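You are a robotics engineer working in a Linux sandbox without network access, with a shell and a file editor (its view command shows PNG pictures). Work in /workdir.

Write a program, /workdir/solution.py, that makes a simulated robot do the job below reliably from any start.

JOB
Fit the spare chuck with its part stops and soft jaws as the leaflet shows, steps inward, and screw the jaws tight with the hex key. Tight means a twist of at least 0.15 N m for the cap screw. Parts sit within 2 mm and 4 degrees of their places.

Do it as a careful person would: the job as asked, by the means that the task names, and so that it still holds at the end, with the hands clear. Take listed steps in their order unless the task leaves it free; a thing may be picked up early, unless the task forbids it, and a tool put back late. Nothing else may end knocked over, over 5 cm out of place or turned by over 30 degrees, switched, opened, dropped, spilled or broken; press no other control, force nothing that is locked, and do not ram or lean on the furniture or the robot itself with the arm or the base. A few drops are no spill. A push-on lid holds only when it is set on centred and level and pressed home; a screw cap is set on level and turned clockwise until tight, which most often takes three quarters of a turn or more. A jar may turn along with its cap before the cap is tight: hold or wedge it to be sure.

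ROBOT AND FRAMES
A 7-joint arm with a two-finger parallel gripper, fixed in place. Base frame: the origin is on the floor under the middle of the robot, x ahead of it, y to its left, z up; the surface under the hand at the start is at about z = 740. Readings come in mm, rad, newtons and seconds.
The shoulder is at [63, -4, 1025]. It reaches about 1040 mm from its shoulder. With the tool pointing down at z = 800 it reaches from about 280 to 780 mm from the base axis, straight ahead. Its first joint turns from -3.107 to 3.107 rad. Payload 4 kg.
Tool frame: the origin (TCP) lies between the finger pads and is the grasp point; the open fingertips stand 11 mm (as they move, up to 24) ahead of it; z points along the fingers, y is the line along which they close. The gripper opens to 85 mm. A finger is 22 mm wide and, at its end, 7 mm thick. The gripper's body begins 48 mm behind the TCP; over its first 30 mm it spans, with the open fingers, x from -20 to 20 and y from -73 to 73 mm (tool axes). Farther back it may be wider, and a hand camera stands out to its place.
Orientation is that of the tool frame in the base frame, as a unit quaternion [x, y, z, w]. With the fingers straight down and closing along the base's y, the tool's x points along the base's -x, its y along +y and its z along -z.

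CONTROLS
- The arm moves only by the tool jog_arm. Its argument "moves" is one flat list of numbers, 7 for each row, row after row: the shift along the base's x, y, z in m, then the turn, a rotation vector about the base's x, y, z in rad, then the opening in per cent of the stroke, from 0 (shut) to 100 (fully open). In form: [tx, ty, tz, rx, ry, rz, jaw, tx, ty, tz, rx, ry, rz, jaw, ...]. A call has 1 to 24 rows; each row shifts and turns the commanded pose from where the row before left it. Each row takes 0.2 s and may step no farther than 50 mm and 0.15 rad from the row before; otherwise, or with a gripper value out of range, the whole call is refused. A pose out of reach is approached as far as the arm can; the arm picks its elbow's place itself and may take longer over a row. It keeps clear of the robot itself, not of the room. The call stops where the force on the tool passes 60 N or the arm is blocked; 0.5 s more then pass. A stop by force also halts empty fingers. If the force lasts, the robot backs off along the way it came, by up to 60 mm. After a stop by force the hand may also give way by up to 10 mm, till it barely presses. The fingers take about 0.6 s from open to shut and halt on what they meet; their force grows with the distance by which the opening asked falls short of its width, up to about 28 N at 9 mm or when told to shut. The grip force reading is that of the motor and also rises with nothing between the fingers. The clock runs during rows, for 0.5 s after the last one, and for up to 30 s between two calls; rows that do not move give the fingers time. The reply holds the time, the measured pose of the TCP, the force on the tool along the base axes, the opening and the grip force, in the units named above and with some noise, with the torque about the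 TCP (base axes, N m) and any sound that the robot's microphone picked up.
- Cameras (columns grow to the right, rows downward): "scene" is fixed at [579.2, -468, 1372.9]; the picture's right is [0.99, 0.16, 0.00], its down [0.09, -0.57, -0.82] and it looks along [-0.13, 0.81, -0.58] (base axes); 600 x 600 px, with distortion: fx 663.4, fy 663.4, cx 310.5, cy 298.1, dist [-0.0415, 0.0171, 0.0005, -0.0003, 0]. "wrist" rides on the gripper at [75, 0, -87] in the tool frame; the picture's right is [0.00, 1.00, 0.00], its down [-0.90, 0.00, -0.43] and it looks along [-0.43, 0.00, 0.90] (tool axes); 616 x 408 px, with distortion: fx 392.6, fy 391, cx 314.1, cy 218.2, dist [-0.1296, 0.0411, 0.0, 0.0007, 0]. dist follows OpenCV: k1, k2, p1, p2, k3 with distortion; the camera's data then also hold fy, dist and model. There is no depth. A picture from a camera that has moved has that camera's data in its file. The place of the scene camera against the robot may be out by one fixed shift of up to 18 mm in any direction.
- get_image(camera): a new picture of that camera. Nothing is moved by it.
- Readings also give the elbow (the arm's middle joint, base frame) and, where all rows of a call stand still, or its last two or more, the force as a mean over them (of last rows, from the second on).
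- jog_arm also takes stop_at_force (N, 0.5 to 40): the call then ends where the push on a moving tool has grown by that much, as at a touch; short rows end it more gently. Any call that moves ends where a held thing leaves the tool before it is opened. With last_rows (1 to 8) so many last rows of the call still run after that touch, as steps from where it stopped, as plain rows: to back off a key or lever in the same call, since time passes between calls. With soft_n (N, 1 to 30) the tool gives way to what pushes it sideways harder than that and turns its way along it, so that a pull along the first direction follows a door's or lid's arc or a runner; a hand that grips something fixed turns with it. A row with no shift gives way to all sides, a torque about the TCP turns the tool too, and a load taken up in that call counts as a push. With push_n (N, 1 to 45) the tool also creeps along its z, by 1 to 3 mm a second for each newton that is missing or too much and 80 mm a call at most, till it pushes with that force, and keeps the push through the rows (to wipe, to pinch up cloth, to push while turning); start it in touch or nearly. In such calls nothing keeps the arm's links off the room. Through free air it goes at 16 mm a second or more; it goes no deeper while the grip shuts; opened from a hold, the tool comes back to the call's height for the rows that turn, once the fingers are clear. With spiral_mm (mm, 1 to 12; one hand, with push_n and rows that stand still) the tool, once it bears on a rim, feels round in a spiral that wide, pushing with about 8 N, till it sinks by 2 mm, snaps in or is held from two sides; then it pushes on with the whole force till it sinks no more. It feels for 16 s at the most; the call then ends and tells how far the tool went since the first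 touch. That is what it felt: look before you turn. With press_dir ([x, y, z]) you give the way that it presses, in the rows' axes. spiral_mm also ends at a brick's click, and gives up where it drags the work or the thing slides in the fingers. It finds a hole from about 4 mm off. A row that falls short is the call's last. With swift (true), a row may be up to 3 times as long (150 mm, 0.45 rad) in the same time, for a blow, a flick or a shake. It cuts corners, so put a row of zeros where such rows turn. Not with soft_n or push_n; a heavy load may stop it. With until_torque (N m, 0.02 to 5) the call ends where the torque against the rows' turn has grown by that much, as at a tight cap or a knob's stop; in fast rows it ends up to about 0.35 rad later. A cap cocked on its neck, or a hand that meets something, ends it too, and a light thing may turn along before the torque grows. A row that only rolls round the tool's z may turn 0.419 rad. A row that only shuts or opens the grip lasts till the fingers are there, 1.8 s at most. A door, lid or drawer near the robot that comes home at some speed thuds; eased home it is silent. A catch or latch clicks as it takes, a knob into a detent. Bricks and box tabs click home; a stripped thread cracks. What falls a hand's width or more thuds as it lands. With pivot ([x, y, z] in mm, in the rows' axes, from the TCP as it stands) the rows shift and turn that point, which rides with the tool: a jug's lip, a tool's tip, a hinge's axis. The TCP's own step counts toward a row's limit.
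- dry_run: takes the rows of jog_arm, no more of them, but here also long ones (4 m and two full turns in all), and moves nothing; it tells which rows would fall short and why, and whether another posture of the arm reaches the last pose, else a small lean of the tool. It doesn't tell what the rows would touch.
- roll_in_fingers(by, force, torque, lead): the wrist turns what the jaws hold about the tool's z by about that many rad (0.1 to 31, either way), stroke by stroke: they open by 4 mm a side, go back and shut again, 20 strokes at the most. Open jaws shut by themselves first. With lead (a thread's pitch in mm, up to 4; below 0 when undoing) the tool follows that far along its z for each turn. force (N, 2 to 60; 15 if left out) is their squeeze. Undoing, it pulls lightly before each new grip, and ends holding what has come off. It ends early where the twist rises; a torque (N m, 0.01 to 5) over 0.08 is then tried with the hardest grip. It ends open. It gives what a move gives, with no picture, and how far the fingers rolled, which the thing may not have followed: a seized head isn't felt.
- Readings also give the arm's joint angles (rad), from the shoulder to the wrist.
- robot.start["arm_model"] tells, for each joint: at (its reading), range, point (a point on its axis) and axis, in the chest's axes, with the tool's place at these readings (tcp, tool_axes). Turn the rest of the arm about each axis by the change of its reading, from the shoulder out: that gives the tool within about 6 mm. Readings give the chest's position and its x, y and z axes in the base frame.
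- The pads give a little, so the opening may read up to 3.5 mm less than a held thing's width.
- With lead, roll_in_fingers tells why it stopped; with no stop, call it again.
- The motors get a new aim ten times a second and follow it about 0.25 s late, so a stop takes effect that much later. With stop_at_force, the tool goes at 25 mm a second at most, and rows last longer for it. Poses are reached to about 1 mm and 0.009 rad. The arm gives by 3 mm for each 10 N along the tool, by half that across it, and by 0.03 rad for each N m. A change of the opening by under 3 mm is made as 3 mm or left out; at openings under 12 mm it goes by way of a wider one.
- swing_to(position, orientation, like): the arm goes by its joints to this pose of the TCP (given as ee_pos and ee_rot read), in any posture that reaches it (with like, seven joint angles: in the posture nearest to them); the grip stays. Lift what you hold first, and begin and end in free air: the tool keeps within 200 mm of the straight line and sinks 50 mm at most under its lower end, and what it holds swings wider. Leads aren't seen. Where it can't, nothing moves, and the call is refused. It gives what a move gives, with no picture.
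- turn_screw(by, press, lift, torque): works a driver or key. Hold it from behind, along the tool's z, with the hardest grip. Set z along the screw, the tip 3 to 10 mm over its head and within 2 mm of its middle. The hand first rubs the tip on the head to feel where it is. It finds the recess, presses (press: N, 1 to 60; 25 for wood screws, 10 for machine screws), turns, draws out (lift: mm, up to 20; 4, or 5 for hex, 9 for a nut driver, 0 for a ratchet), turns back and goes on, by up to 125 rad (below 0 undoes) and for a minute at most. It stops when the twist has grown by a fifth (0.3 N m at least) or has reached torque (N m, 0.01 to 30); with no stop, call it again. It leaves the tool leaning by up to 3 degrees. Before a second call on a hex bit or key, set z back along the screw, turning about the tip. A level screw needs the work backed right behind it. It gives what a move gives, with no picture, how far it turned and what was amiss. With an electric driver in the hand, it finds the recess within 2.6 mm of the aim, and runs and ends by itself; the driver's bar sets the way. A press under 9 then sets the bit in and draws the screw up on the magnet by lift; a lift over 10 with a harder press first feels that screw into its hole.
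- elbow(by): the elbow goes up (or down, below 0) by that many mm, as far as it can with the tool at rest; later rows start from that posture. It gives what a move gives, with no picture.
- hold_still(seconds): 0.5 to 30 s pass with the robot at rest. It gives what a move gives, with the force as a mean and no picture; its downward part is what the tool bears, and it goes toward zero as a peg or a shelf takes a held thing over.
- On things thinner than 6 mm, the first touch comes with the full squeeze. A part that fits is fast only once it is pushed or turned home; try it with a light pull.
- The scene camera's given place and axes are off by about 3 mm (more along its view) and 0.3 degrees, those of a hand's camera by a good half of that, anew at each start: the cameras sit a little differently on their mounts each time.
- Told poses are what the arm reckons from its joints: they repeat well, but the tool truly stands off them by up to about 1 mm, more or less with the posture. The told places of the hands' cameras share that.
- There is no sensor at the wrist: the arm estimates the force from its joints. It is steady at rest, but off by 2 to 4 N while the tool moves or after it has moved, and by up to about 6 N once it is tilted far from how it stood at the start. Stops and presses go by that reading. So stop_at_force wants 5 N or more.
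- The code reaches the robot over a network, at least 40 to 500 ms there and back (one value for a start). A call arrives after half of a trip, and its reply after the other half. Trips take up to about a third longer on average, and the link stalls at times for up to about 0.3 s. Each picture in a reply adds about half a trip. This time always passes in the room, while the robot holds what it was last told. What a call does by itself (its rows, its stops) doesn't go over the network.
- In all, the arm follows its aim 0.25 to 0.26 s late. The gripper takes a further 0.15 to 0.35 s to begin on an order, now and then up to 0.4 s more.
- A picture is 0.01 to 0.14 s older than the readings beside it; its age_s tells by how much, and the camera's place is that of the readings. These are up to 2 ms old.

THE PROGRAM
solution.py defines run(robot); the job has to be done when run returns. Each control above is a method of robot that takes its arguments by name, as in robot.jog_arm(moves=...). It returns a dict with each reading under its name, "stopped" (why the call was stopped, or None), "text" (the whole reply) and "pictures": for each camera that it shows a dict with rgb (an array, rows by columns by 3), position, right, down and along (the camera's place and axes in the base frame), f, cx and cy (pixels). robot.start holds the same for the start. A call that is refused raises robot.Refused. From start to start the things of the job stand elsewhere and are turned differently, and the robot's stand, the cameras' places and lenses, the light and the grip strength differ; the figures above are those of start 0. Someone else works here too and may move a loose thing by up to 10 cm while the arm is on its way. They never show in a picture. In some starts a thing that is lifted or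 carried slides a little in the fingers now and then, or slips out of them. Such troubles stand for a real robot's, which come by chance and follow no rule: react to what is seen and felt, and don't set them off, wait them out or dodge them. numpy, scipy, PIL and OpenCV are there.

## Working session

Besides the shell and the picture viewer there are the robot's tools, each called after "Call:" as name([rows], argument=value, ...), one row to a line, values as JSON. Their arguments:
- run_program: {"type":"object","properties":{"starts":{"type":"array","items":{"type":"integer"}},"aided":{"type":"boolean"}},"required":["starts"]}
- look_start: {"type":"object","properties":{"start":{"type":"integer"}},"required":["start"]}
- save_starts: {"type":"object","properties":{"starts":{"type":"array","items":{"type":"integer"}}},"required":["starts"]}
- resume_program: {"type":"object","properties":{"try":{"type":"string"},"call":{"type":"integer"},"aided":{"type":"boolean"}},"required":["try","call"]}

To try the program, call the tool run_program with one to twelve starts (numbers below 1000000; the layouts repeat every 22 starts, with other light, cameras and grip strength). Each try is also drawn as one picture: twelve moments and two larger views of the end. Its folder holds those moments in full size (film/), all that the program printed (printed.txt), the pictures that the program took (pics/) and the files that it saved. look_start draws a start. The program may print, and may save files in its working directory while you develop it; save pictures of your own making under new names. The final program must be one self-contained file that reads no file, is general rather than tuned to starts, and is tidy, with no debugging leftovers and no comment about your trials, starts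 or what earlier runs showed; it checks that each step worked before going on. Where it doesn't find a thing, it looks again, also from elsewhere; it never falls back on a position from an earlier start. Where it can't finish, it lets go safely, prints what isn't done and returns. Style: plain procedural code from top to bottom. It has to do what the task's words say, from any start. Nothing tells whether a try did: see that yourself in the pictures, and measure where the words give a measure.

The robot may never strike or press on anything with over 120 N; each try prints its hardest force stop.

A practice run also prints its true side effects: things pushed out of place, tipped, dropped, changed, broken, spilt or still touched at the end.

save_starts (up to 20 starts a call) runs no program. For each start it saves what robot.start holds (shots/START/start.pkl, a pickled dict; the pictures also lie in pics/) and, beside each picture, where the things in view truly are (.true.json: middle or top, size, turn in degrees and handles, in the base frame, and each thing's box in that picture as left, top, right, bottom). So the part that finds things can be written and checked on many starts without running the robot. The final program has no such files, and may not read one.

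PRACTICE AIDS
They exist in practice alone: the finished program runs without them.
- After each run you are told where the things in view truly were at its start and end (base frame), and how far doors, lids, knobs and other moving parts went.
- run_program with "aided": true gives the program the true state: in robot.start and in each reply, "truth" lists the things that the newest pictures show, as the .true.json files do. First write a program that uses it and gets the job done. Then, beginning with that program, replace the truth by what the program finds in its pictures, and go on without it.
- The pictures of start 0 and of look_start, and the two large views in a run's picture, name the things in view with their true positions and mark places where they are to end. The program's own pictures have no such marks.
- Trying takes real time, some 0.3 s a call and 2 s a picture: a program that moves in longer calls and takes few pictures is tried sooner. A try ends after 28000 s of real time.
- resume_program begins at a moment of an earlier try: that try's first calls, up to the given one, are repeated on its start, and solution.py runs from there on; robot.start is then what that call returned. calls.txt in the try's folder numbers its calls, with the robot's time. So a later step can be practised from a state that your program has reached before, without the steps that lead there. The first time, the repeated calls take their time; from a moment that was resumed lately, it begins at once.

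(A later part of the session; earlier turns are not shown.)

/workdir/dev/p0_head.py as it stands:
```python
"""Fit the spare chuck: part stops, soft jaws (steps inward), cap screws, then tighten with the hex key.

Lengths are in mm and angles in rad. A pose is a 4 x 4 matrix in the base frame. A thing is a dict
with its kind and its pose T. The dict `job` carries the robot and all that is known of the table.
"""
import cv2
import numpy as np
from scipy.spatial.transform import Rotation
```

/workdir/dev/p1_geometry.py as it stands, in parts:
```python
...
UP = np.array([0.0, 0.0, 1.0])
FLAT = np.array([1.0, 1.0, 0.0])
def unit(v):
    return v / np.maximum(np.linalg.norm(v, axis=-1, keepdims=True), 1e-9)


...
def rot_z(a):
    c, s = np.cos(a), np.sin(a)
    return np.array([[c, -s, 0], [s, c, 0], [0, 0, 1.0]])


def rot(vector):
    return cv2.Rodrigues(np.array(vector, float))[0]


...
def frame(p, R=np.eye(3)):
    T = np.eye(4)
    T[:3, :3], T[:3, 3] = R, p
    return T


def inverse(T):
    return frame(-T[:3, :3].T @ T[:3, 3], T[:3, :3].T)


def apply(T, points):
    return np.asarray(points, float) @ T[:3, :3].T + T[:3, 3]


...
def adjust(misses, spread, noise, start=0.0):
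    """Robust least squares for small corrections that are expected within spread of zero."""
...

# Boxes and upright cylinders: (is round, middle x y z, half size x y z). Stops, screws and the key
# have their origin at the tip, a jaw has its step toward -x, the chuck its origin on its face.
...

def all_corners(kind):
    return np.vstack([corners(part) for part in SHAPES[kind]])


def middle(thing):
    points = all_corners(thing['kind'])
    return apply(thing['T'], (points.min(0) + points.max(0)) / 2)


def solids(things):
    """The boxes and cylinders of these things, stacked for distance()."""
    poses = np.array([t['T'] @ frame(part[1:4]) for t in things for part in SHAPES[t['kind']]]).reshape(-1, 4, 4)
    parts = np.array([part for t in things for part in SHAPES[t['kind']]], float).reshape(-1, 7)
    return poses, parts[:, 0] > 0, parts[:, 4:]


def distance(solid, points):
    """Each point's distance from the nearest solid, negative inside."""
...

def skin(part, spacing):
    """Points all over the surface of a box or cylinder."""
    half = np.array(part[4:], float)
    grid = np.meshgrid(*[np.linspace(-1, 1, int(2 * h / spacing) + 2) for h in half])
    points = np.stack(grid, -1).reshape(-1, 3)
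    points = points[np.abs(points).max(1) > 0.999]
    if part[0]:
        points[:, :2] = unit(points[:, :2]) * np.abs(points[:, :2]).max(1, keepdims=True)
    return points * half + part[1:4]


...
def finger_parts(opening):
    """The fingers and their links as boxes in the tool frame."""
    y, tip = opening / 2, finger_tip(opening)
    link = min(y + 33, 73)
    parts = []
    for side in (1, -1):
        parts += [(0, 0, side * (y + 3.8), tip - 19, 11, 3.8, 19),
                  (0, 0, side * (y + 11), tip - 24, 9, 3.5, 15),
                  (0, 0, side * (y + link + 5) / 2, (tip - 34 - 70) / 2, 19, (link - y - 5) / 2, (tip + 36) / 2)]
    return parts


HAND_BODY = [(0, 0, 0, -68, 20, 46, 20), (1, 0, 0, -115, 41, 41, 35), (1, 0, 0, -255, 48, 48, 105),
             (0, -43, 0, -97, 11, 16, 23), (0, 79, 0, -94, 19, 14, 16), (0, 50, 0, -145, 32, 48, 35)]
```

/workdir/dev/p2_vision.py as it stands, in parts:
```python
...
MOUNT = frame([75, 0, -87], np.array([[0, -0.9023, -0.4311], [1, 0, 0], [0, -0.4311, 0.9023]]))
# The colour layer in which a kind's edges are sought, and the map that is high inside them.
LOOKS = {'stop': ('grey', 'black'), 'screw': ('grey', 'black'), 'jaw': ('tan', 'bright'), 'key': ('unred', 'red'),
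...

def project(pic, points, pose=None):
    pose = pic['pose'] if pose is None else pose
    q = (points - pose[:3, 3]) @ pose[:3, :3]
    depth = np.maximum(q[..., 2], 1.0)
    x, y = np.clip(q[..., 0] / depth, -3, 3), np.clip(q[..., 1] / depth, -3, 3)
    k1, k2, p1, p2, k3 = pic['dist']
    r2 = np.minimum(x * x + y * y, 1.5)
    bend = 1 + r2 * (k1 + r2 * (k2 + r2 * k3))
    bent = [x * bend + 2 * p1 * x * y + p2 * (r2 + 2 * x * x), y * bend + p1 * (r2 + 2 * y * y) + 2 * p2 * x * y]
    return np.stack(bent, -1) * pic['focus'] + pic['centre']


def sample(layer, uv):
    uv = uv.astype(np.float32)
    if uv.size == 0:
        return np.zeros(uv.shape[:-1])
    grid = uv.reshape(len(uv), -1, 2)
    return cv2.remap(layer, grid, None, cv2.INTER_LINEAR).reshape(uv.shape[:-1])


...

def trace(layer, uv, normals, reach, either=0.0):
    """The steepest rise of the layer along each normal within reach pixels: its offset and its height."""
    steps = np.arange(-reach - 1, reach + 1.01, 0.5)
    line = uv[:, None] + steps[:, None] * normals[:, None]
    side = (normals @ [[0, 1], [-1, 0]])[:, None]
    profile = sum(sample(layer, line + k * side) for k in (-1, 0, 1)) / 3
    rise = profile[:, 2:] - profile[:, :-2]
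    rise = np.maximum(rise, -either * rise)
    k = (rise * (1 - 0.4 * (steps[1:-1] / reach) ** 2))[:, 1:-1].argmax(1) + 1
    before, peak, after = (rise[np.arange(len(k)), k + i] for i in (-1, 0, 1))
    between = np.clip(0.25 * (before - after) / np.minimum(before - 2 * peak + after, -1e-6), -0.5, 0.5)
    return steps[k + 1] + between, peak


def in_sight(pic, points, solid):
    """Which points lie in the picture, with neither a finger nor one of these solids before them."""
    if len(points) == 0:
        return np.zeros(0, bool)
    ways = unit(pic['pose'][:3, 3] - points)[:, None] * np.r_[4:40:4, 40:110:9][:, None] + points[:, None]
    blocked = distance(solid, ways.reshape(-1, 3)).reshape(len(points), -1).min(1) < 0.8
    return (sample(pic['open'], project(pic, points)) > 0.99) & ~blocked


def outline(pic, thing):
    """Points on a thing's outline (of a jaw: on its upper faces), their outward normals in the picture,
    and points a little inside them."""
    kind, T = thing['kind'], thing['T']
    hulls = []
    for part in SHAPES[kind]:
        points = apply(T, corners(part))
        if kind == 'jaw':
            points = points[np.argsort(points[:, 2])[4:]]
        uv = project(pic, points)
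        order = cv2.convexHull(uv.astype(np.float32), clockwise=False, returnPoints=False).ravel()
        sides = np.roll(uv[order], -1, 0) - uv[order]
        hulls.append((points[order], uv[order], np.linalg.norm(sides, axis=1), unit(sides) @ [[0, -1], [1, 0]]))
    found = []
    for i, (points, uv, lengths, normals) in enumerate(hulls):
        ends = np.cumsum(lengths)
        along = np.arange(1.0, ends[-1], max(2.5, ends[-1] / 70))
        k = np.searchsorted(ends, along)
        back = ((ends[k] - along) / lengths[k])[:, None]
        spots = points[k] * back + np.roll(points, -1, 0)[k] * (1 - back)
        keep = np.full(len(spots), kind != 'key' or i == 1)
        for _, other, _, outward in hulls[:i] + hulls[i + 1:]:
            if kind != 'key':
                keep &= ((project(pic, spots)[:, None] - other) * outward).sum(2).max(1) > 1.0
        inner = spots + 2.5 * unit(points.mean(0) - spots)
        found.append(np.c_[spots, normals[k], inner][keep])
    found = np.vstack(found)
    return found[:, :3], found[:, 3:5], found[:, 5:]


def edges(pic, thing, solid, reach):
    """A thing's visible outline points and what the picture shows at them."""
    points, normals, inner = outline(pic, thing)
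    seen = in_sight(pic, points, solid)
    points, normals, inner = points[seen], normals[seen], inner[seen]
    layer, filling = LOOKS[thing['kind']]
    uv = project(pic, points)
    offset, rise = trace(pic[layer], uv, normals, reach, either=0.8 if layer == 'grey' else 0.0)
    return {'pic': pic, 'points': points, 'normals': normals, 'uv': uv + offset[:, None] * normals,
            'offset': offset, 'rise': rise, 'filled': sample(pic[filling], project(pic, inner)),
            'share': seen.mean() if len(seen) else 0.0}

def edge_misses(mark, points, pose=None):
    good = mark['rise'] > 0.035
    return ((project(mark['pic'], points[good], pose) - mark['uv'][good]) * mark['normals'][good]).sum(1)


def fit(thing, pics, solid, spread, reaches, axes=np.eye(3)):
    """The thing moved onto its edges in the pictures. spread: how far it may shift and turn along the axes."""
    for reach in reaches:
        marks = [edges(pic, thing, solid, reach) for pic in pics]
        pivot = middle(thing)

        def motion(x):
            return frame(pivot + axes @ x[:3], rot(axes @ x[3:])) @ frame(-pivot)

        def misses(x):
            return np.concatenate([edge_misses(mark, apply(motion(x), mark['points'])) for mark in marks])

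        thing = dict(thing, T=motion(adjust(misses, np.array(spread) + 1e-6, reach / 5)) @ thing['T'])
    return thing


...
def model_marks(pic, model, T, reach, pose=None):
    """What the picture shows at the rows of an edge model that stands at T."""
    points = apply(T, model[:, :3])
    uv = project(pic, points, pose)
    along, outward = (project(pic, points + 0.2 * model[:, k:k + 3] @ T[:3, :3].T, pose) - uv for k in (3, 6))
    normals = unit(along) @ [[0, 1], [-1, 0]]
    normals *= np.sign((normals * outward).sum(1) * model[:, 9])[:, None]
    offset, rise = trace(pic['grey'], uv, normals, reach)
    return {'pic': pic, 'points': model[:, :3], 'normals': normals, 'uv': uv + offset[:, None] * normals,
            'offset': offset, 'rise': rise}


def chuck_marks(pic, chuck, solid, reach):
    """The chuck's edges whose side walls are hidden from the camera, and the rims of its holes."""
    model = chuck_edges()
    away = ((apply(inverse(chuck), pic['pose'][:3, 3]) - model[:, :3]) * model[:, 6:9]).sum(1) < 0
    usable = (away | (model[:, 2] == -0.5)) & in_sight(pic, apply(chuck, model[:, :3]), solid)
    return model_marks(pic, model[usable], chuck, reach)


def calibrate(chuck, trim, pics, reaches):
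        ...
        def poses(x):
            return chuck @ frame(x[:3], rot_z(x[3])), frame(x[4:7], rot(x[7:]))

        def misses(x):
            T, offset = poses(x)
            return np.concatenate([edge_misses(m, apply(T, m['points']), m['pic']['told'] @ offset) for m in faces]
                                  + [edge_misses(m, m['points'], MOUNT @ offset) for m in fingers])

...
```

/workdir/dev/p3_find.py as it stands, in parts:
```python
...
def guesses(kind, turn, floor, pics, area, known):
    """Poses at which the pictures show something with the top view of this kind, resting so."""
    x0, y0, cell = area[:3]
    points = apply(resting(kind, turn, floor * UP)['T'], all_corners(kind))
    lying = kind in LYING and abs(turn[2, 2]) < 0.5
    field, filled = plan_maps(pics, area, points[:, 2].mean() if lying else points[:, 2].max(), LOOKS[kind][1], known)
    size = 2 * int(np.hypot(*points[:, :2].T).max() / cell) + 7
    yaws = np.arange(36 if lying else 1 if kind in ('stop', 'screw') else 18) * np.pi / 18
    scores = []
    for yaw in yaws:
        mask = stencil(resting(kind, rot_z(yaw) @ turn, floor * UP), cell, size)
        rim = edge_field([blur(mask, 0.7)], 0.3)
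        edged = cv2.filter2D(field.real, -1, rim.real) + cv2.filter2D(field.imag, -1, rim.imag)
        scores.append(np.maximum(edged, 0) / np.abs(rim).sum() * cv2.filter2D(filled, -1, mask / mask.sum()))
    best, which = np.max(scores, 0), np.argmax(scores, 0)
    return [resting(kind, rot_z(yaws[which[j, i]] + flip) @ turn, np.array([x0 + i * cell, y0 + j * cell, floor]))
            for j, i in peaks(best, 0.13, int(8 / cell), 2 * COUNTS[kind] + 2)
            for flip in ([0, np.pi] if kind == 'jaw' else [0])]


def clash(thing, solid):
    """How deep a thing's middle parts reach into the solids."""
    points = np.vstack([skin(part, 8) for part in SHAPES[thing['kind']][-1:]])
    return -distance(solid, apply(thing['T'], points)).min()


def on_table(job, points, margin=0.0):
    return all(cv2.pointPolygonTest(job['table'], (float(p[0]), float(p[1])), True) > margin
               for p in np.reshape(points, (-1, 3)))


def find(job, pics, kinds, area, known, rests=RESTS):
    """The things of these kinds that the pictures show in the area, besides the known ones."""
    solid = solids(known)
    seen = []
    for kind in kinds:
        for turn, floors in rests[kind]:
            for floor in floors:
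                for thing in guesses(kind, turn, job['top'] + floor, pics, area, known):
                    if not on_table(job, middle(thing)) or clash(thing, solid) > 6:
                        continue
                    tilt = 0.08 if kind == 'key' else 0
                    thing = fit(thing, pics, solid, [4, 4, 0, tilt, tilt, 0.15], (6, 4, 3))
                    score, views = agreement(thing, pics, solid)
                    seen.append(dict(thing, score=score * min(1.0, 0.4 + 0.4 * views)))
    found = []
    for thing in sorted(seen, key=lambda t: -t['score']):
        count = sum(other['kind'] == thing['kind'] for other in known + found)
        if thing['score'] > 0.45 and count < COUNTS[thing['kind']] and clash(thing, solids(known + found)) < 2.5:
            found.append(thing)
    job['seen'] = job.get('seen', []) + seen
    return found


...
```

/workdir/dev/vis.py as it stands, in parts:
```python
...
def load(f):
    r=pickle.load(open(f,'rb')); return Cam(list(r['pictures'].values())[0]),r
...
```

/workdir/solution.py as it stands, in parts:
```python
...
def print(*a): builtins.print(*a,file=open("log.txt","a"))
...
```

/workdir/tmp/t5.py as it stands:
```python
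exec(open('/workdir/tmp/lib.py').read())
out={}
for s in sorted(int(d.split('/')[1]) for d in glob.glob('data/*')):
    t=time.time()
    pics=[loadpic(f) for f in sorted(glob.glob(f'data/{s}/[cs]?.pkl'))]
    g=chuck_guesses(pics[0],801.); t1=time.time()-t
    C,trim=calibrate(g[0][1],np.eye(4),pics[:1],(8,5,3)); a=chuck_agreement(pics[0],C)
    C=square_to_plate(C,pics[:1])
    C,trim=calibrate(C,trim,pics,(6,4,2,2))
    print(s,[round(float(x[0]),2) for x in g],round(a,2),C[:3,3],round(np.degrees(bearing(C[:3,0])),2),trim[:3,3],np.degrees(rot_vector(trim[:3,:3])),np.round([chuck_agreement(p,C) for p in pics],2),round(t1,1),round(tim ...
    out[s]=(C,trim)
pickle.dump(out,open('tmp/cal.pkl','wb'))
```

View /workdir/tmp/a.png

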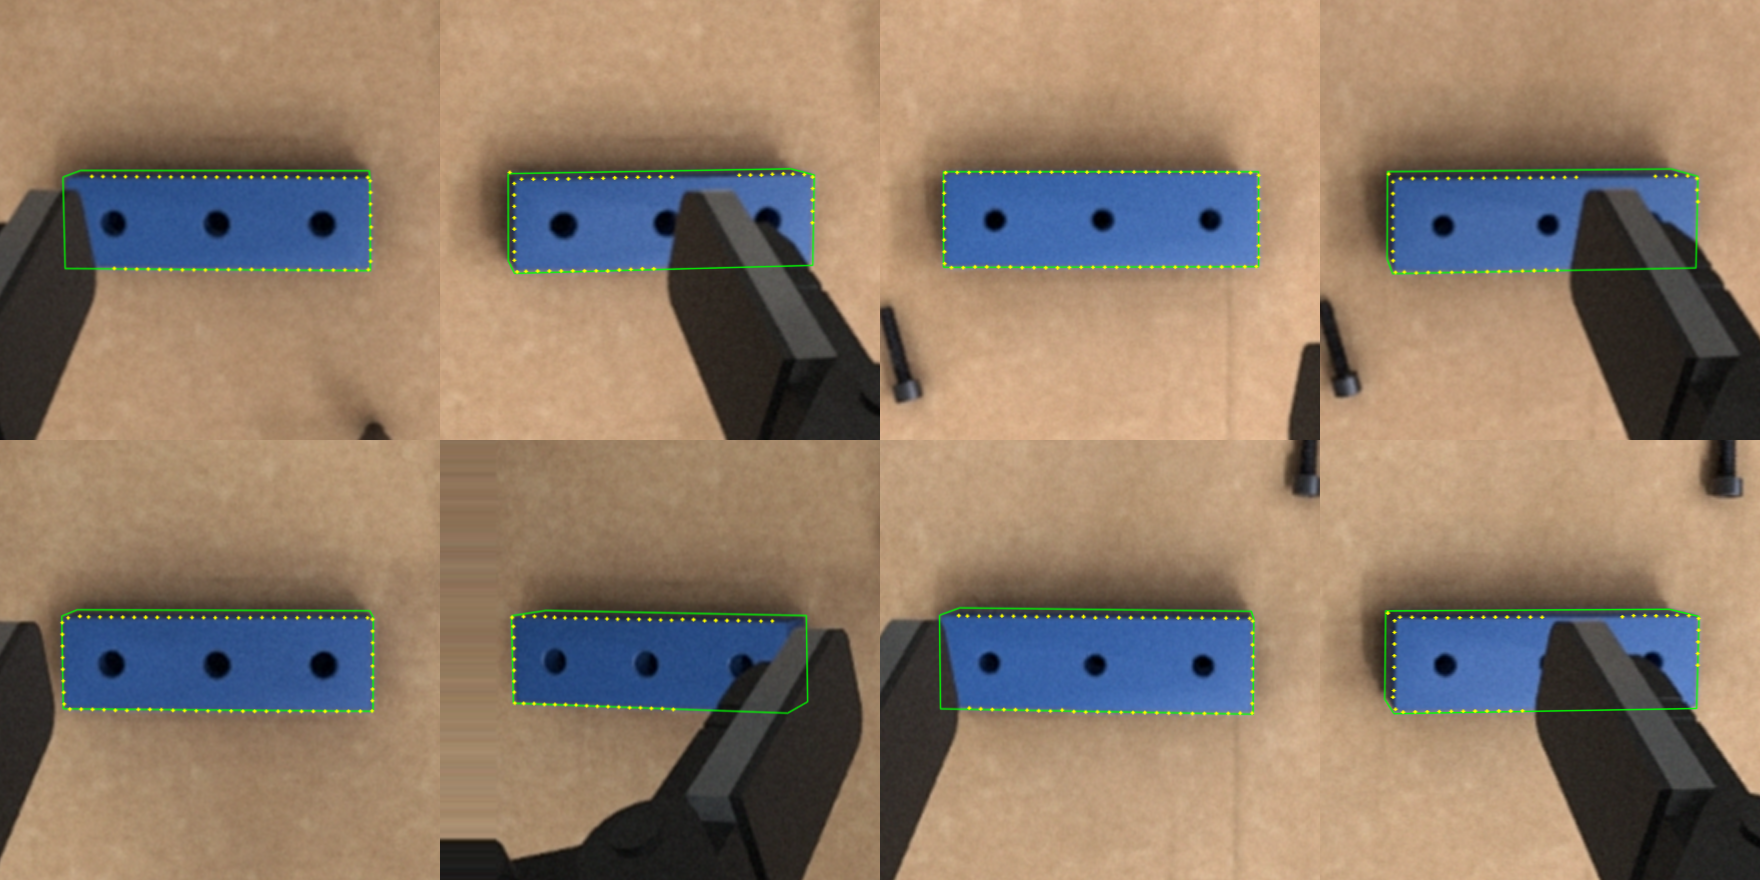

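```bash
cd /workdir; python - <<'E'
import re
p=open('dev/p0_head.py').read()
p=p.replace("import cv2\n","from functools import lru_cache\n\nimport cv2\n")
open('dev/p0_head.py','w').write(p)

p=open('dev/p1_geometry.py').read()
a=p.index("# Boxes and upright cylinders"); b=p.index("def all_corners")
p=p[:a]+'''# A shape's parts are (form, middle x y z, half size x y z). Stops, screws and the key have their
# origin at the tip, a jaw has its step toward -x, the chuck has its origin on its face.
BOX, ROD, ROUNDED = range(3)
SHAPES = {
    'stop': [(ROD, 0, 0, 6.5, 4.9, 4.9, 6.5), (ROD, 0, 0, 27, 8, 8, 14)],
    'screw': [(ROD, 0, 0, 17.5, 4, 4, 17.5), (ROD, 0, 0, 39, 6.5, 6.5, 4)],
    'jaw': [(BOX, -21.5, 0, 10, 6.5, 13, 10), (BOX, 6.5, 0, 15, 21.5, 13, 15)],
    'key': [(ROD, 0, 0, 39.5, 3.2, 3.2, 39.5), (ROUNDED, 0, 0, 87, 35, 8, 8)],
    'key block': [(BOX, 0, 0, 23, 36, 36, 23)],
    'stop block': [(BOX, 0, 0, 11, 66, 20, 11)],
    'screw block': [(BOX, 0, 0, 13, 66, 20, 13)],
    'chuck': [(ROD, 0, 0, -24.5, 80, 80, 24.5), (BOX, 0, 0, -55, 85, 85, 6), (BOX, 0, 0, -54, 12, 108, 7)],
    'master jaw': [(BOX, 52.5, 0, 2.5, 26.5, 15, 2.5), (BOX, 35.5, 0, 7, 8.2, 3.7, 1.5), (BOX, 70, 0, 7, 3.7, 14, 1.5)],
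    'leaflet': [(BOX, 50, 0, 152, 50, 212, 152)],
    'wall': [(BOX, 100, 0, 500, 100, 1500, 500)],
}
CHUCK_HEIGHT = 61.0
THIRDS = [frame([0, 0, 0], rot_z(k * 2 * np.pi / 3)) for k in range(3)]


@lru_cache(maxsize=None)
def corners(part):
    """Points whose convex hull is that part."""
    turns = np.arange(24) * np.pi / 12
    ring = np.c_[np.cos(turns), np.sin(turns)] if part[0] == ROD else np.array([[1, 1], [-1, 1], [-1, -1], [1, -1]])
    ends = np.vstack([np.c_[ring, np.full(len(ring), z)] for z in (-1, 1)])
    inset = 4 - 4 * unit(np.array(list(np.ndindex(3, 3, 3)))[1:]) if part[0] == ROUNDED else np.zeros((1, 3))
    return (ends[:, None] * (part[4:] - inset)).reshape(-1, 3) + part[1:4]


'''+p[b:]
p=p.replace("return poses, parts[:, 0] > 0, parts[:, 4:]","return poses, parts[:, 0] == ROD, parts[:, 4:]")
p=p.replace("    if part[0]:\n","    if part[0] == ROD:\n")
p=p.replace("def skin(part","@lru_cache(maxsize=None)\ndef skin(part")
p=p.replace("parts += [(0, 0,","parts += [(BOX, 0,").replace("                  (0, 0, side","                  (BOX, 0, side")
a=p.index("HAND_BODY")
p=p[:a]+'''HAND_BODY = [(BOX, 0, 0, -68, 22, 48, 22), (ROD, 0, 0, -115, 44, 44, 35), (ROD, 0, 0, -255, 52, 52, 105),
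             (BOX, -43, 0, -97, 14, 19, 26), (BOX, 79, 0, -94, 22, 17, 19), (BOX, 50, 0, -145, 35, 51, 38)]
'''
open('dev/p1_geometry.py','w').write(p)

p=open('dev/p2_vision.py').read()
a=p.index("# The colour layer in which"); b=p.index("def project")
p=p[:a]+'''# For each colour: the layers in which its outline is sought, with the weights of a rise and a fall outward.
CONTRASTS = {'black': [('grey', 1, 0.8)], 'bright': [('tan', 1, 0), ('grey', 0.3, 0.6)],
             'red': [('unred', 1, 0)], 'blue': [('tan', 1, 0)]}
COLOURS = {'stop': ('black', 'black'), 'screw': ('black', 'black'), 'jaw': ('bright', 'bright'), 'key': ('black', 'red'),
           'key block': ('blue',), 'stop block': ('blue',), 'screw block': ('blue',)}


'''+p[b:]
a=p.index("def trace("); b=p.index("def in_sight")
p=p[:a]+'''def trace(pic, contrasts, uv, normals, reach):
    """The steepest step along each normal within reach pixels: its offset and its height."""
    steps = np.arange(-reach - 1, reach + 1.01, 0.5)
    line = uv[:, None] + steps[:, None] * normals[:, None]
    side = (normals @ [[0, 1], [-1, 0]])[:, None]
    rise = 0
    for layer, up, down in contrasts:
        profile = sum(sample(pic[layer], line + k * side) for k in (-1, 0, 1)) / 3
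        change = profile[:, 2:] - profile[:, :-2]
        rise = rise + np.maximum(up * change, -down * change)
    k = (rise * (1 - 0.4 * (steps[1:-1] / reach) ** 2))[:, 1:-1].argmax(1) + 1
    before, peak, after = (rise[np.arange(len(k)), k + i] for i in (-1, 0, 1))
    between = np.clip(0.25 * (before - after) / np.minimum(before - 2 * peak + after, -1e-6), -0.5, 0.5)
    return steps[k + 1] + between, peak


'''+p[b:]
a=p.index("def outline("); b=p.index("def edge_misses")
p=p[:a]+'''def outline(pic, thing):
    """For each part, points on the thing's outline (of a box: on its upper face) and their outward normals."""
    hulls = []
    for part in SHAPES[thing['kind']]:
        points = apply(thing['T'], corners(part))
        if part[0] == BOX:
            points = points[np.argsort(points[:, 2])[4:]]
        uv = project(pic, points)
        order = cv2.convexHull(uv.astype(np.float32), clockwise=False, returnPoints=False).ravel()
        sides = np.roll(uv[order], -1, 0) - uv[order]
        hulls.append((points[order], uv[order], np.linalg.norm(sides, axis=1), unit(sides) @ [[0, -1], [1, 0]]))
    found = []
    for i, (points, uv, lengths, normals) in enumerate(hulls):
        ends = np.cumsum(lengths)
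        along = np.arange(1.0, ends[-1], max(2.0, ends[-1] / 120))
        k = np.searchsorted(ends, along)
        back = ((ends[k] - along) / lengths[k])[:, None]
        spots = points[k] * back + np.roll(points, -1, 0)[k] * (1 - back)
        keep = np.full(len(spots), True)
        for _, other, _, outward in hulls[:i] + hulls[i + 1:]:
            keep &= ((project(pic, spots)[:, None] - other) * outward).sum(2).max(1) > 1.0
        found.append((spots[keep], normals[k][keep]))
    return found


def edges(pic, thing, solid, reach):
    """A thing's visible edge points and what the picture shows at them."""
    if thing['kind'] == 'chuck':
        return chuck_marks(pic, thing['T'], solid, reach)
    rows, total = [], 0
    for (points, normals), colour in zip(outline(pic, thing), COLOURS[thing['kind']]):
        seen = in_sight(pic, points, solid)
        points, normals, total = points[seen], normals[seen], total + len(seen)
        uv = project(pic, points)
        offset, rise = trace(pic, CONTRASTS[colour], uv, normals, reach)
        rows.append((points, normals, uv + offset[:, None] * normals, offset, rise, sample(pic[colour], uv - 2.5 * normals)))
    mark = dict(zip(('points', 'normals', 'uv', 'offset', 'rise', 'filled'), map(np.concatenate, zip(*rows))))
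    return dict(mark, pic=pic, share=len(mark['points']) / max(total, 1))


'''+p[b:]
p=p.replace('''def fit(thing, pics, solid, spread, reaches, axes=np.eye(3)):
    """The thing moved onto its edges in the pictures. spread: how far it may shift and turn along the axes."""
    for reach in reaches:
        marks = [edges(pic, thing, solid, reach) for pic in pics]
        pivot = middle(thing)

        def motion(x):
            return frame(pivot + axes @ x[:3], rot(axes @ x[3:])) @ frame(-pivot)

        def misses(x):
            return np.concatenate([edge_misses(mark, apply(motion(x), mark['points'])) for mark in marks])

        thing = dict(thing, T=motion(adjust(misses, np.array(spread) + 1e-6, reach / 5)) @ thing['T'])
    return thing
''','''def fit(thing, pics, solid, spread, reaches, axes=None):
    """The thing moved onto its edges in the pictures. spread: how far it may shift and turn in the frame axes."""
    axes = frame(middle(thing)) if axes is None else axes
    first, change = thing['T'], np.zeros(6)

    def pose(x):
        return axes @ frame(x[:3], rot(x[3:])) @ inverse(axes) @ first

    for reach in reaches:
        marks = [edges(pic, thing, solid, reach) for pic in pics]
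        undo = inverse(thing['T'])

        def misses(x):
            return np.concatenate([edge_misses(mark, apply(pose(x) @ undo, mark['points'])) for mark in marks])

        change = adjust(misses, np.array(spread) + 1e-6, max(reach / 5, 0.5), change)
        thing = dict(thing, T=pose(change))
    return thing
''')
p=p.replace('''    offset, rise = trace(pic['grey'], uv, normals, reach)
    return {'pic': pic, 'points': model[:, :3], 'normals': normals, 'uv': uv + offset[:, None] * normals,
            'offset': offset, 'rise': rise}''','''    offset, rise = trace(pic, [('grey', 1, 0)], uv, normals, reach)
    return {'pic': pic, 'points': points, 'normals': normals, 'uv': uv + offset[:, None] * normals,
            'offset': offset, 'rise': rise, 'filled': np.ones(len(uv)), 'share': min(len(uv) / 100, 1)}''')
p=p.replace('''            T, offset = poses(x)
            return np.concatenate([edge_misses(m, apply(T, m['points']), m['pic']['told'] @ offset) for m in faces]''','''            T, offset = poses(x)
            motion = T @ inverse(chuck)
            return np.concatenate([edge_misses(m, apply(motion, m['points']), m['pic']['told'] @ offset) for m in faces]''')
open('dev/p2_vision.py','w').write(p)

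p=open('dev/p3_find.py').read()
p=p.replace("LOOKS[kind][1]","COLOURS[kind][-1]")
p=p.replace('''    """How deep a thing's middle parts reach into the solids."""
    points = np.vstack([skin(part, 8) for part in SHAPES[thing['kind']][-1:]])
    return -distance(solid, apply(thing['T'], points)).min()
''','''    """How deep a thing reaches into the solids, leaving out the half that may stand in a hole."""
    points = np.vstack([skin(part, 6) for part in SHAPES[thing['kind']]])
    return -distance(solid, apply(thing['T'], points[points[:, 2] > points[:, 2].max() / 2])).min()
''')
p=p.replace('''                    if not on_table(job, middle(thing)) or clash(thing, solid) > 6:
                        continue
                    tilt = 0.08 if kind == 'key' else 0
                    thing = fit(thing, pics, solid, [4, 4, 0, tilt, tilt, 0.15], (6, 4, 3))
''','''                    foot = middle(thing) * FLAT + (job['top'] + floor) * UP
                    if not on_table(job, foot) or clash(thing, solid) > 6 or floor and distance(solid, foot[None]) > 6:
                        continue
                    tilt = 0.03 if kind == 'key' else 0
                    thing = fit(thing, pics, solid, [4, 4, 0, tilt, tilt, 0.15], (6, 4, 3))
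''')
open('dev/p3_find.py','w').write(p)
E
sed -i '/^def draw/,/^    return im/d' tmp/t7.py; python tmp/t5.py | head -3; python tmp/t7.py 2>&1 | cut -c1-260
```

```text
0 [0.69, 0.42] 0.96 [572.56 289.59 801.29] 45.0 [-0.6   0.33 -0.73] [-0.06 -0.13 -0.05] [0.96 0.95 0.92 0.89 0.96 0.18 0.92 0.97 0.76 0.  ] 0.7 0.9
1 [0.67] 0.9 [713.95  78.4  800.75] 45.13 [ 0.76 -1.29 -2.18] [0.   0.04 0.08] [0.91 0.88 0.76 0.94 0.84 0.94 0.86 0.89 0.91 0.  ] 0.6 0.8
2 [0.63, 0.39, 0.37] 0.89 [ 431.52 -431.6   800.56] -45.07 [ 0.27 -1.49 -3.98] [-0.24  0.1  -0.06] [0.88 0.89 0.83 0.81 0.89 0.13 0.92 0.93 0.89 0.  ] 0.6 0.7
== 0 15.2 s 78 cands
  leaflet 0.42 [ 96.18  -9.35 132.71] -0.0
  MISSED stop [461.0, 181.0, 760.0] 0 [-155.67    2.09  -41.29] (0.42733754894853865, 'screw')
  MISSED jaw [305.0, 325.0, 755.0] 0 [-164.16  214.22  -46.29] None
  MISSED screw [572.0, 44.0, 745.0] 85 [-174.04 -173.27  -56.29] None
   stop:0.97/0.9 jaw:0.93/0.6/-1 stop:0.97/0.9 jaw:0.97/0.8/0 screw:0.54/3.6 screw:0.73/3.5 key:0.76/1.9/-1 key block:0.54/5.1/-0 stop block:0.99/0.3/0 screw block:1.00/0.9/-0
  best ghosts [('screw block', 1.0), ('stop block', 0.99), ('jaw', 0.97)]
== 1 12.0 s 46 cands
  leaflet 0.74 [ 93.82   2.46 133.25] 1.1
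  MISSED stop [449.0, 71.0, 760.0] 0 [-192.18  182.54  -40.75] None
  MISSED jaw [528.0, 5.0, 755.0] 0 [-183.21   79.99  -45.75] None
  MISSED key [989.0, -23.0, 793.0] 0 [ 122.21 -266.45   -7.75] None
  MISSED key block [989.0, -23.0, 763.0] 0 [ 122.21 -266.45  -37.75] (0.43075048235360686, 'key block')
   jaw:0.96/0.4/1 stop:0.89/1.0 jaw:0.92/0.6/-1 stop:0.88/0.7 screw:0.79/2.9 screw:0.63/3.7 screw:0.75/3.6 screw block:1.00/0.8/0 stop block:0.99/0.6/-0
  best ghosts [('screw block', 1.0), ('stop block', 0.99), ('jaw', 0.96)]
== 2 15.5 s 79 cands
  leaflet 0.27 [ 96.54   7.48 133.44] 0.9
   stop:0.97/0.1 jaw:0.92/0.5/0 stop:0.98/0.4 jaw:0.86/0.9/0 stop:0.98/0.2 jaw:0.91/0.8/-0 screw:0.61/3.5 screw:0.87/0.4 screw:0.71/3.1 key:0.75/1.5/-1 key block:0.65/1.0/-0 stop block:0.99/1.2/-0 screw block:0.99/0.6/-0
  best ghosts [('screw block', 0.99), ('stop block', 0.99), ('stop', 0.98)]
== 3 14.7 s 71 cands
  leaflet 0.22 [ 120.8  -295.89  132.77] -7.0
  MISSED jaw [140.0, 398.0, 755.0] 0 [-179.45  132.1   -46.23] None
   stop:0.93/1.1 jaw:0.97/0.7/0 stop:0.96/1.3 jaw:0.98/0.6/-1 stop:0.98/1.1 screw:0.59/4.6 screw:0.76/3.8 screw:0.60/4.0 key:0.87/1.8/-0 key block:0.66/1.1/0 screw block:1.00/0.9/0 stop block:0.99/0.7/-0
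  best ghosts [('screw block', 1.0), ('stop block', 0.99), ('stop', 0.98)]
== 5 9.7 s 79 cands
  leaflet 0.21 [ 166.86 -303.56  133.09] -3.0
  MISSED stop [416.0, 528.0, 760.0] 0 [-194.38  328.3   -40.91] None
   jaw:0.88/0.5/0 stop:0.99/0.5 jaw:0.75/0.6/-0 stop:0.98/0.5 jaw:0.94/0.3/-0 screw:0.67/3.8 screw:0.66/0.6 screw:0.80/3.3 key:0.71/0.8/0 key block:0.72/0.6/-0 screw block:1.00/0.9/0 stop block:0.99/0.6/0
  EXTRA stop [532.68 254.59 759.91] 0.51
  best ghosts [('screw block', 1.0), ('stop block', 0.99), ('stop', 0.99)]
== 8 14.7 s 71 cands
  leaflet 0.23 [ 108.4  -796.47  133.91] -3.0
  MISSED jaw [264.0, 756.0, 755.0] 0 [161.66 397.08 -45.09] None
  MISSED key [649.0, 273.0, 793.0] 0 [  91.88 -216.63   -7.09] None
  MISSED key block [649.0, 273.0, 763.0] 0 [  91.88 -216.63  -37.09] None
   stop:0.94/0.4 stop:0.94/0.7 jaw:0.82/0.9/-1 stop:0.74/1.2 jaw:0.95/0.9/1 screw:0.63/2.5 screw:0.55/3.1 screw:0.56/3.0 stop block:1.00/1.0/0 screw block:1.00/1.3/-0
  best ghosts [('stop block', 1.0), ('screw block', 1.0), ('jaw', 0.95)]
== 10 14.7 s 71 cands
  leaflet 0.72 [ 95.23 -16.88 132.79] 0.0
  MISSED screw [269.0, 375.0, 745.0] 84 [-154.12  -25.31  -56.21] (0.4879062340221739, 'stop')
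   stop:0.94/0.9 jaw:0.95/0.7/-0 stop:0.99/0.9 jaw:0.92/1.5/1 stop:0.73/0.7 jaw:0.96/1.2/-1 screw:0.79/3.6 screw:0.65/3.6 key:0.89/1.4/-1 key block:0.84/0.7/-0 screw block:1.00/0.7/0 stop block:1.00/0.3/-0
  best ghosts [('stop block', 1.0), ('screw block', 1.0), ('stop', 0.99)]
== 11 8.9 s 75 cands
  leaflet 0.38 [111.12 261.45 133.3 ] 6.9
  MISSED key [744.0, -85.0, 793.0] 0 [  84.91 -284.63   -7.7 ] None
  MISSED key block [744.0, -85.0, 763.0] 0 [  84.91 -284.63  -37.7 ] (0.3187435185615223, 'key block')
   stop:0.97/0.5 jaw:0.94/1.1/-1 stop:0.81/0.2 jaw:0.97/1.1/1 stop:0.96/1.0 jaw:0.94/0.8/-0 screw:0.74/2.9 screw:0.83/2.9 screw:0.80/2.9 stop block:0.99/0.5/0 screw block:1.00/1.1/-0
  best ghosts [('screw block', 1.0), ('stop block', 0.99), ('stop', 0.97)]
== 13 8.8 s 76 cands
  leaflet 0.45 [ 95.44  -9.16 133.06] 1.0
   stop:0.96/0.5 jaw:0.86/0.4/0 stop:0.94/1.0 jaw:0.99/0.3/1 stop:0.87/2.6 jaw:0.98/1.0/0 screw:0.76/3.4 screw:0.60/6.6 screw:0.63/3.4 key:0.82/2.2/0 key block:0.74/1.1/0 stop block:0.99/0.7/0 screw block:0.99/0.4/-0
  best ghosts [('stop block', 0.99), ('screw block', 0.99), ('jaw', 0.99)]
== 15 7.7 s 78 cands
  leaflet 0.45 [101.77  -5.23 133.32] -5.0
   stop:0.96/0.9 jaw:0.91/0.8/-0 stop:0.99/0.7 jaw:0.93/0.6/-0 stop:0.96/0.7 jaw:0.81/0.3/-0 screw:0.94/3.2 screw:0.95/2.9 screw:0.83/3.0 key:0.86/0.9/-0 key block:0.84/0.6/-0 screw block:1.00/0.4/0 stop block:1.00/0.4/-0
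  best ghosts [('stop block', 1.0), ('screw block', 1.0), ('stop', 0.99)]
== 17 14.6 s 78 cands
  leaflet 0.26 [124.29 -11.98 133.19] 10.9
   stop:0.99/0.3 jaw:0.98/0.8/0 stop:0.99/0.8 jaw:0.93/0.6/-0 stop:0.73/0.6 jaw:0.63/0.2/-0 screw:0.53/4.5 screw:0.55/3.3 screw:0.79/3.1 key:0.91/1.8/0 key block:0.68/0.9/0 stop block:1.00/0.3/-0 screw block:0.99/0.6/-0
  best ghosts [('stop block', 1.0), ('screw block', 0.99), ('stop', 0.99)]
== 18 9.2 s 85 cands
  leaflet 0.73 [ 93.57   8.34 131.89] -0.9
  MISSED stop [829.0, 400.0, 760.0] 0 [169.44 248.63 -42.11] None
  MISSED stop [472.0, 497.0, 760.0] 0 [-187.36  346.38  -42.11] None
   jaw:0.96/1.4/1 stop:0.95/2.1 jaw:0.80/1.4/-0 jaw:0.93/1.5/-0 screw:0.60/5.1 screw:0.65/5.2 screw:0.70/4.7 stop block:0.98/1.2/0 screw block:0.99/1.9/-0 key:0.79/1.9/-0 key block:0.80/1.6/0
  best ghosts [('screw block', 0.99), ('stop block', 0.98), ('jaw', 0.96)]
```

```bash
cd /workdir; sed -n '/^def run/,$p' runs/008_start0/solution.py; python - <<'E'
import pickle,glob,numpy as np,json
for s in range(0,22,3):
    r=pickle.load(open(f'shots/{s}/start.pkl','rb')); print(s,r['chest position'],r['ee_pos'],r['joint angles'],[np.round(j['point'],1).tolist() for j in r['arm_model']['joints']][:2] if 'joints' in r['arm_model'] else r['arm_model'])
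print(open(glob.glob('shots/1/pics/*scene*.true.json')[0]).read()[:600])
E
```

```text
def run(robot):
    S['robot']=robot; S['last']=robot.start; S['jaw']=100; S['things']={}
    pickle.dump(robot.start,open('start.pkl','wb'))
    (sc,x,y,a),_=find(Cam(robot.start['pictures']['scene']))
    C=np.array([x,y,800.]); az=np.arctan2(y,x-60)
    back=min([np.radians(b) for b in range(-90,91,45)],key=lambda b:abs(wrap(3*(b-np.radians(a))))+0.1*abs(b-az))
    print('chuck',C,np.degrees(back))
    look('c0',C,260,az,0)
    for i,(dy,tilt,d) in enumerate([(-2.0,25.5,220),(0,25.5,220),(2.0,25.5,220),(1.0,0,200)]):
        look(f'c{i+1}',C,d,az+dy,tilt)
    eb=np.array([np.cos(back),np.sin(back),0]); el=np.array([-eb[1],eb[0],0])
    for i,l in enumerate((-300,-130,40,210,380)):
        look(f's{i}',C+[0,0,-60]+el*l-eb*30,350,back,0)
    things=[t for t in S['things'].values() if t['name'] in ('part stop','soft jaw','cap screw','hex key')]
    for i,t in enumerate(things):
        c=np.array(t['centre']); b=np.arctan2(c[1],c[0]-60)
        look(f'p{i}',c,230,b+(i%3-1)*0.5,(0,20)[i%2])
0 [0.2, 0.0, 1024.8] [452.0, 301.8, 1057.5] [0.599, 0.452, -0.093, 1.239, 0.04, 1.452, 2.456] {'at': [0.59847, 0.45169, -0.0918, 1.23849, 0.04067, 1.45246, 2.45585], 'range': [[-3.05433, 3.05433], [-2.19911, 2.19911], [-3.05433, 3.05433], [0.03491, 2.53073], [-3.05433, 3.05433], [-2.04204, 2.04204], [-3.05433, 3.05433]], 'point': [[60.0, 0.0, -128.4], [63.0, -4.4, 0.0], [142.5, 42.0, 189.3], [214.3, 98.7, 378.8], [370.5, 234.8, 354.6], [451.8, 301.5, 342.2], [451.8, 301.7, 174.8]], 'axis': [[0.0, 0.0, 1.0], [-0.5634, 0.8262, 0.0], [-0.3606, -0.2459, -0.8997], [-0.6292, 0.7762, 0.04], [-0.7685, -0.629, 0.1173], [-0.6334, 0.7738, -0.0003], [-0.0008, -0.0002, 1.0]], 'slides': [False, False, False, False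, False, False, False], 'tcp': [451.9, 301.7, 32.7], 'tool_axes': [[-1.0, -0.0002, -0.0008], [-0.0002, 1.0, 0.0002], [0.0008, 0.0002, -1.0]]}
3 [0.1, -0.0, 1025.0] [147.2, 346.2, 1086.9] [1.307, 0.11, -0.014, 1.611, 0.002, 1.421, 1.82] {'at': [1.30673, 0.10961, -0.01414, 1.61024, 0.00087, 1.42157, 1.82038], 'range': [[-3.05433, 3.05433], [-2.19911, 2.19911], [-3.05433, 3.05433], [0.03491, 2.53073], [-3.05433, 3.05433], [-2.04204, 2.04204], [-3.05433, 3.05433]], 'point': [[60.0, 0.0, -128.4], [65.2, -1.4, 0.0], [77.3, 19.1, 209.1], [77.2, 42.9, 418.2], [121.9, 244.2, 387.3], [147.6, 345.8, 371.6], [147.4, 345.9, 204.1]], 'axis': [[0.0, 0.0, 1.0], [-0.9654, 0.261, 0.0], [-0.0285, -0.1056, -0.994], [-0.9689, 0.2473, 0.0016], [-0.2443, -0.9583, 0.1485], [-0.969, 0.2472, 0.0006], [0.0006, -0.0004, 1.0]], 'slides': [False, False, False, False, False, False, False], 'tcp': [147.3, 345.9, 62.1], 'tool_axes': [[-1.0, 0.0001, 0.0006], [0.0001, 1.0, 0.0004], [-0.0006, 0.0004, -1.0]]}
6 [-0.0, -0.1, 1025.0] [410.1, -207.8, 1081.8] [-0.01, 0.255, 0.702, 1.497, -0.166, 1.447, -2.426] {'at': [-0.01012, 0.25569, 0.70075, 1.49819, -0.16511, 1.44723, -2.42688], 'range': [[-3.05433, 3.05433], [-2.19911, 2.19911], [-3.05433, 3.05433], [0.03491, 2.53073], [-3.05433, 3.05433], [-2.04204, 2.04204], [-3.05433, 3.05433]], 'point': [[60.0, 0.0, -128.4], [59.9, -5.4, 0.0], [113.1, -12.3, 203.5], [170.3, -8.0, 406.0], [330.5, -138.8, 379.5], [410.0, -207.6, 366.5], [410.2, -207.5, 199.0]], 'axis': [[0.0, 0.0, 1.0], [0.0101, 0.9999, 0.0], [-0.2528, 0.0026, -0.9675], [0.6316, 0.758, -0.1631], [-0.7493, 0.6508, 0.1225], [0.6557, 0.755, 0.0001], [-0.0006, 0.0004, 1.0]], 'slides': [False, False, False, False, False, False, False], 'tcp': [410.3, -207.6, 57.0], 'tool_axes': [[-1.0, 0.0003, -0.0006], [0.0003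, 1.0, -0.0004], [0.0006, -0.0004, -1.0]]}
9 [0.0, -0.2, 1024.7] [153.8, 433.2, 1055.7] [1.293, 0.328, -0.087, 1.429, 0.028, 1.384, 1.759] {'at': [1.29329, 0.32865, -0.08727, 1.43012, 0.02827, 1.3844, 1.75964], 'range': [[-3.05433, 3.05433], [-2.19911, 2.19911], [-3.05433, 3.05433], [0.03491, 2.53073], [-3.05433, 3.05433], [-2.04204, 2.04204], [-3.05433, 3.05433]], 'point': [[60.0, 0.0, -128.4], [65.2, -1.5, 0.0], [89.9, 62.1, 199.1], [102.3, 128.6, 398.4], [134.6, 331.0, 359.9], [154.1, 433.2, 340.3], [153.8, 433.3, 172.8]], 'axis': [[0.0, 0.0, 1.0], [-0.9617, 0.274, 0.0], [-0.0884, -0.3104, -0.9465], [-0.9807, 0.1937, 0.0281], [-0.1853, -0.965, 0.1855], [-0.9821, 0.1886, 0.0004], [0.0004, 0.0001, 1.0]], 'slides': [False, False, False, False, False, False, False], 'tcp': [153.8, 433.2, 30.8], 'tool_axes': [[-1.0, 0.0009, 0.0004], [0.0009, 1.0, -0.0001], [-0.0004, -0.0001, -1.0]]}
12 [0.1, -0.1, 1024.8] [438.1, -169.3, 1106.1] [-0.075, 0.248, 0.471, 1.4, -0.112, 1.52, -2.601] {'at': [-0.07453, 0.24766, 0.47176, 1.3994, -0.11188, 1.52036, -2.60141], 'range': [[-3.05433, 3.05433], [-2.19911, 2.19911], [-3.05433, 3.05433], [0.03491, 2.53073], [-3.05433, 3.05433], [-2.04204, 2.04204], [-3.05433, 3.05433]], 'point': [[60.0, 0.0, -128.4], [59.6, -5.4, 0.0], [110.5, -15.6, 204.0], [165.2, -13.9, 407.2], [347.0, -115.4, 396.1], [437.9, -169.6, 390.9], [438.1, -169.5, 223.4]], 'axis': [[0.0, 0.0, 1.0], [0.0744, 0.9972, 0.0], [-0.2444, 0.0182, -0.9695], [0.5057, 0.8555, -0.1114], [-0.8569, 0.513, 0.0498], [0.5137, 0.858, 0.0002], [-0.0007, 0.0002, 1.0]], 'slides': [False, False, False, False, False, False, False], 'tcp': [438.2, -169.5, 81.4], 'tool_axes': [[-1.0, -0.0007, -0.0007], [-0.0007, 1.0, -0.0002], [0.0007, -0.0002, -1.0]]}
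15 [0.1, -0.1, 1024.8] [147.9, 407.4, 1078.1] [1.367, 0.253, 0.016, 1.459, -0.003, 1.429, 1.791] {'at': [1.36712, 0.25325, 0.01588, 1.45927, -0.00401, 1.42942, 1.79106], 'range': [[-3.05433, 3.05433], [-2.19911, 2.19911], [-3.05433, 3.05433], [0.03491, 2.53073], [-3.05433, 3.05433], [-2.04204, 2.04204], [-3.05433, 3.05433]], 'point': [[60.0, 0.0, -128.4], [65.3, -1.1, 0.0], [82.2, 49.2, 203.7], [86.6, 102.2, 407.3], [125.3, 305.0, 377.8], [148.0, 407.4, 362.9], [147.8, 407.4, 195.4]], 'axis': [[0.0, 0.0, 1.0], [-0.9793, 0.2022, 0.0], [-0.0507, -0.2454, -0.9681], [-0.9761, 0.2172, -0.004], [-0.2155, -0.9662, 0.1413], [-0.976, 0.2177, 0.0], [0.0001, 0.0004, 1.0]], 'slides': [False, False, False, False, False, False, False], 'tcp': [147.8, 407.3, 53.4], 'tool_axes': [[-1.0, -0.0008, 0.0001], [-0.0008, 1.0, -0.0004], [-0.0001, -0.0004, -1.0]]}
18 [-0.2, 0.0, 1024.7] [213.2, 380.7, 1005.9] [1.166, 0.283, -0.024, 1.656, 0.007, 1.201, 1.95] {'at': [1.16518, 0.28327, -0.02531, 1.65684, 0.00733, 1.20079, 1.94988], 'range': [[-3.05433, 3.05433], [-2.19911, 2.19911], [-3.05433, 3.05433], [0.03491, 2.53073], [-3.05433, 3.05433], [-2.04204, 2.04204], [-3.05433, 3.05433]], 'point': [[60.0, 0.0, -128.4], [64.9, -2.1, 0.0], [94.0, 49.4, 202.0], [111.3, 105.8, 404.0], [177.2, 288.8, 328.9], [213.6, 380.6, 290.6], [213.4, 380.8, 123.2]], 'axis': [[0.0, 0.0, 1.0], [-0.9188, 0.3947, 0.0], [-0.1103, -0.2568, -0.9602], [-0.9281, 0.3722, 0.0071], [-0.3448, -0.8665, 0.3609], [-0.9291, 0.3698, 0.0003], [0.0, -0.0008, 1.0]], 'slides': [False, False, False, False, False, False, False], 'tcp': [213.4, 380.9, -18.9], 'tool_axes': [[-1.0, -0.0004, 0.0], [-0.0004, 1.0, 0.0008], [0.0, 0.0008, -1.0]]}
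21 [-0.1, 0.2, 1024.7] [482.9, -172.9, 1008.0] [0.105, 0.442, 0.749, 1.52, -0.307, 1.3, -2.464] {'at': [0.10472, 0.44157, 0.74962, 1.52053, -0.30735, 1.30079, -2.4644], 'range': [[-3.05433, 3.05433], [-2.19911, 2.19911], [-3.05433, 3.05433], [0.03491, 2.53073], [-3.05433, 3.05433], [-2.04204, 2.04204], [-3.05433, 3.05433]], 'point': [[60.0, 0.0, -128.4], [60.6, -5.3, 0.0], [150.6, -2.3, 190.2], [243.5, 12.2, 378.5], [403.2, -109.0, 321.1], [482.7, -173.0, 292.8], [482.8, -172.8, 125.3]], 'axis': [[0.0, 0.0, 1.0], [-0.1045, 0.9945, 0.0], [-0.425, -0.0447, -0.9041], [0.5361, 0.7923, -0.2912], [-0.7498, 0.6054, 0.2669], [0.6283, 0.778, 0.0004], [-0.0002, -0.0004, 1.0]], 'slides': [False, False, False, False, False, False, False], 'tcp': [482.9, -172.7, -16.7], 'tool_axes': [[-1.0, 0.0023, -0.0002], [0.0023, 1.0, 0.0004], [0.0002, 0.0004, -1.0]]}
{"time_s": 0.0, "things": [{"name": "part stop", "centre": [449.0, 71.0, 760.0], "size": [16.0, 16.0, 41.0], "yaw": 45.0, "tilt": 0, "foot_top_z": [740.0, 781.0], "box": [344, 341, 355, 361]}, {"name": "soft jaw", "centre": [605.0, 267.0, 755.0], "size": [56.0, 26.0, 30.0], "yaw": 123.0, "tilt": 0, "foot_top_z": [740.0, 770.0], "box": [190, 336, 221, 371]}, {"name": "part stop", "centre": [528.0, 433.0, 760.0], "size": [16.0, 16.0, 41.0], "yaw": -66.0, "tilt": 0, "foot_top_z": [740.0, 781.0], "box": [128, 421, 143, 442]}, {"name": "soft jaw", "centre": [389.0, 360.0, 755.0], "size": [56.0, 26.
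```

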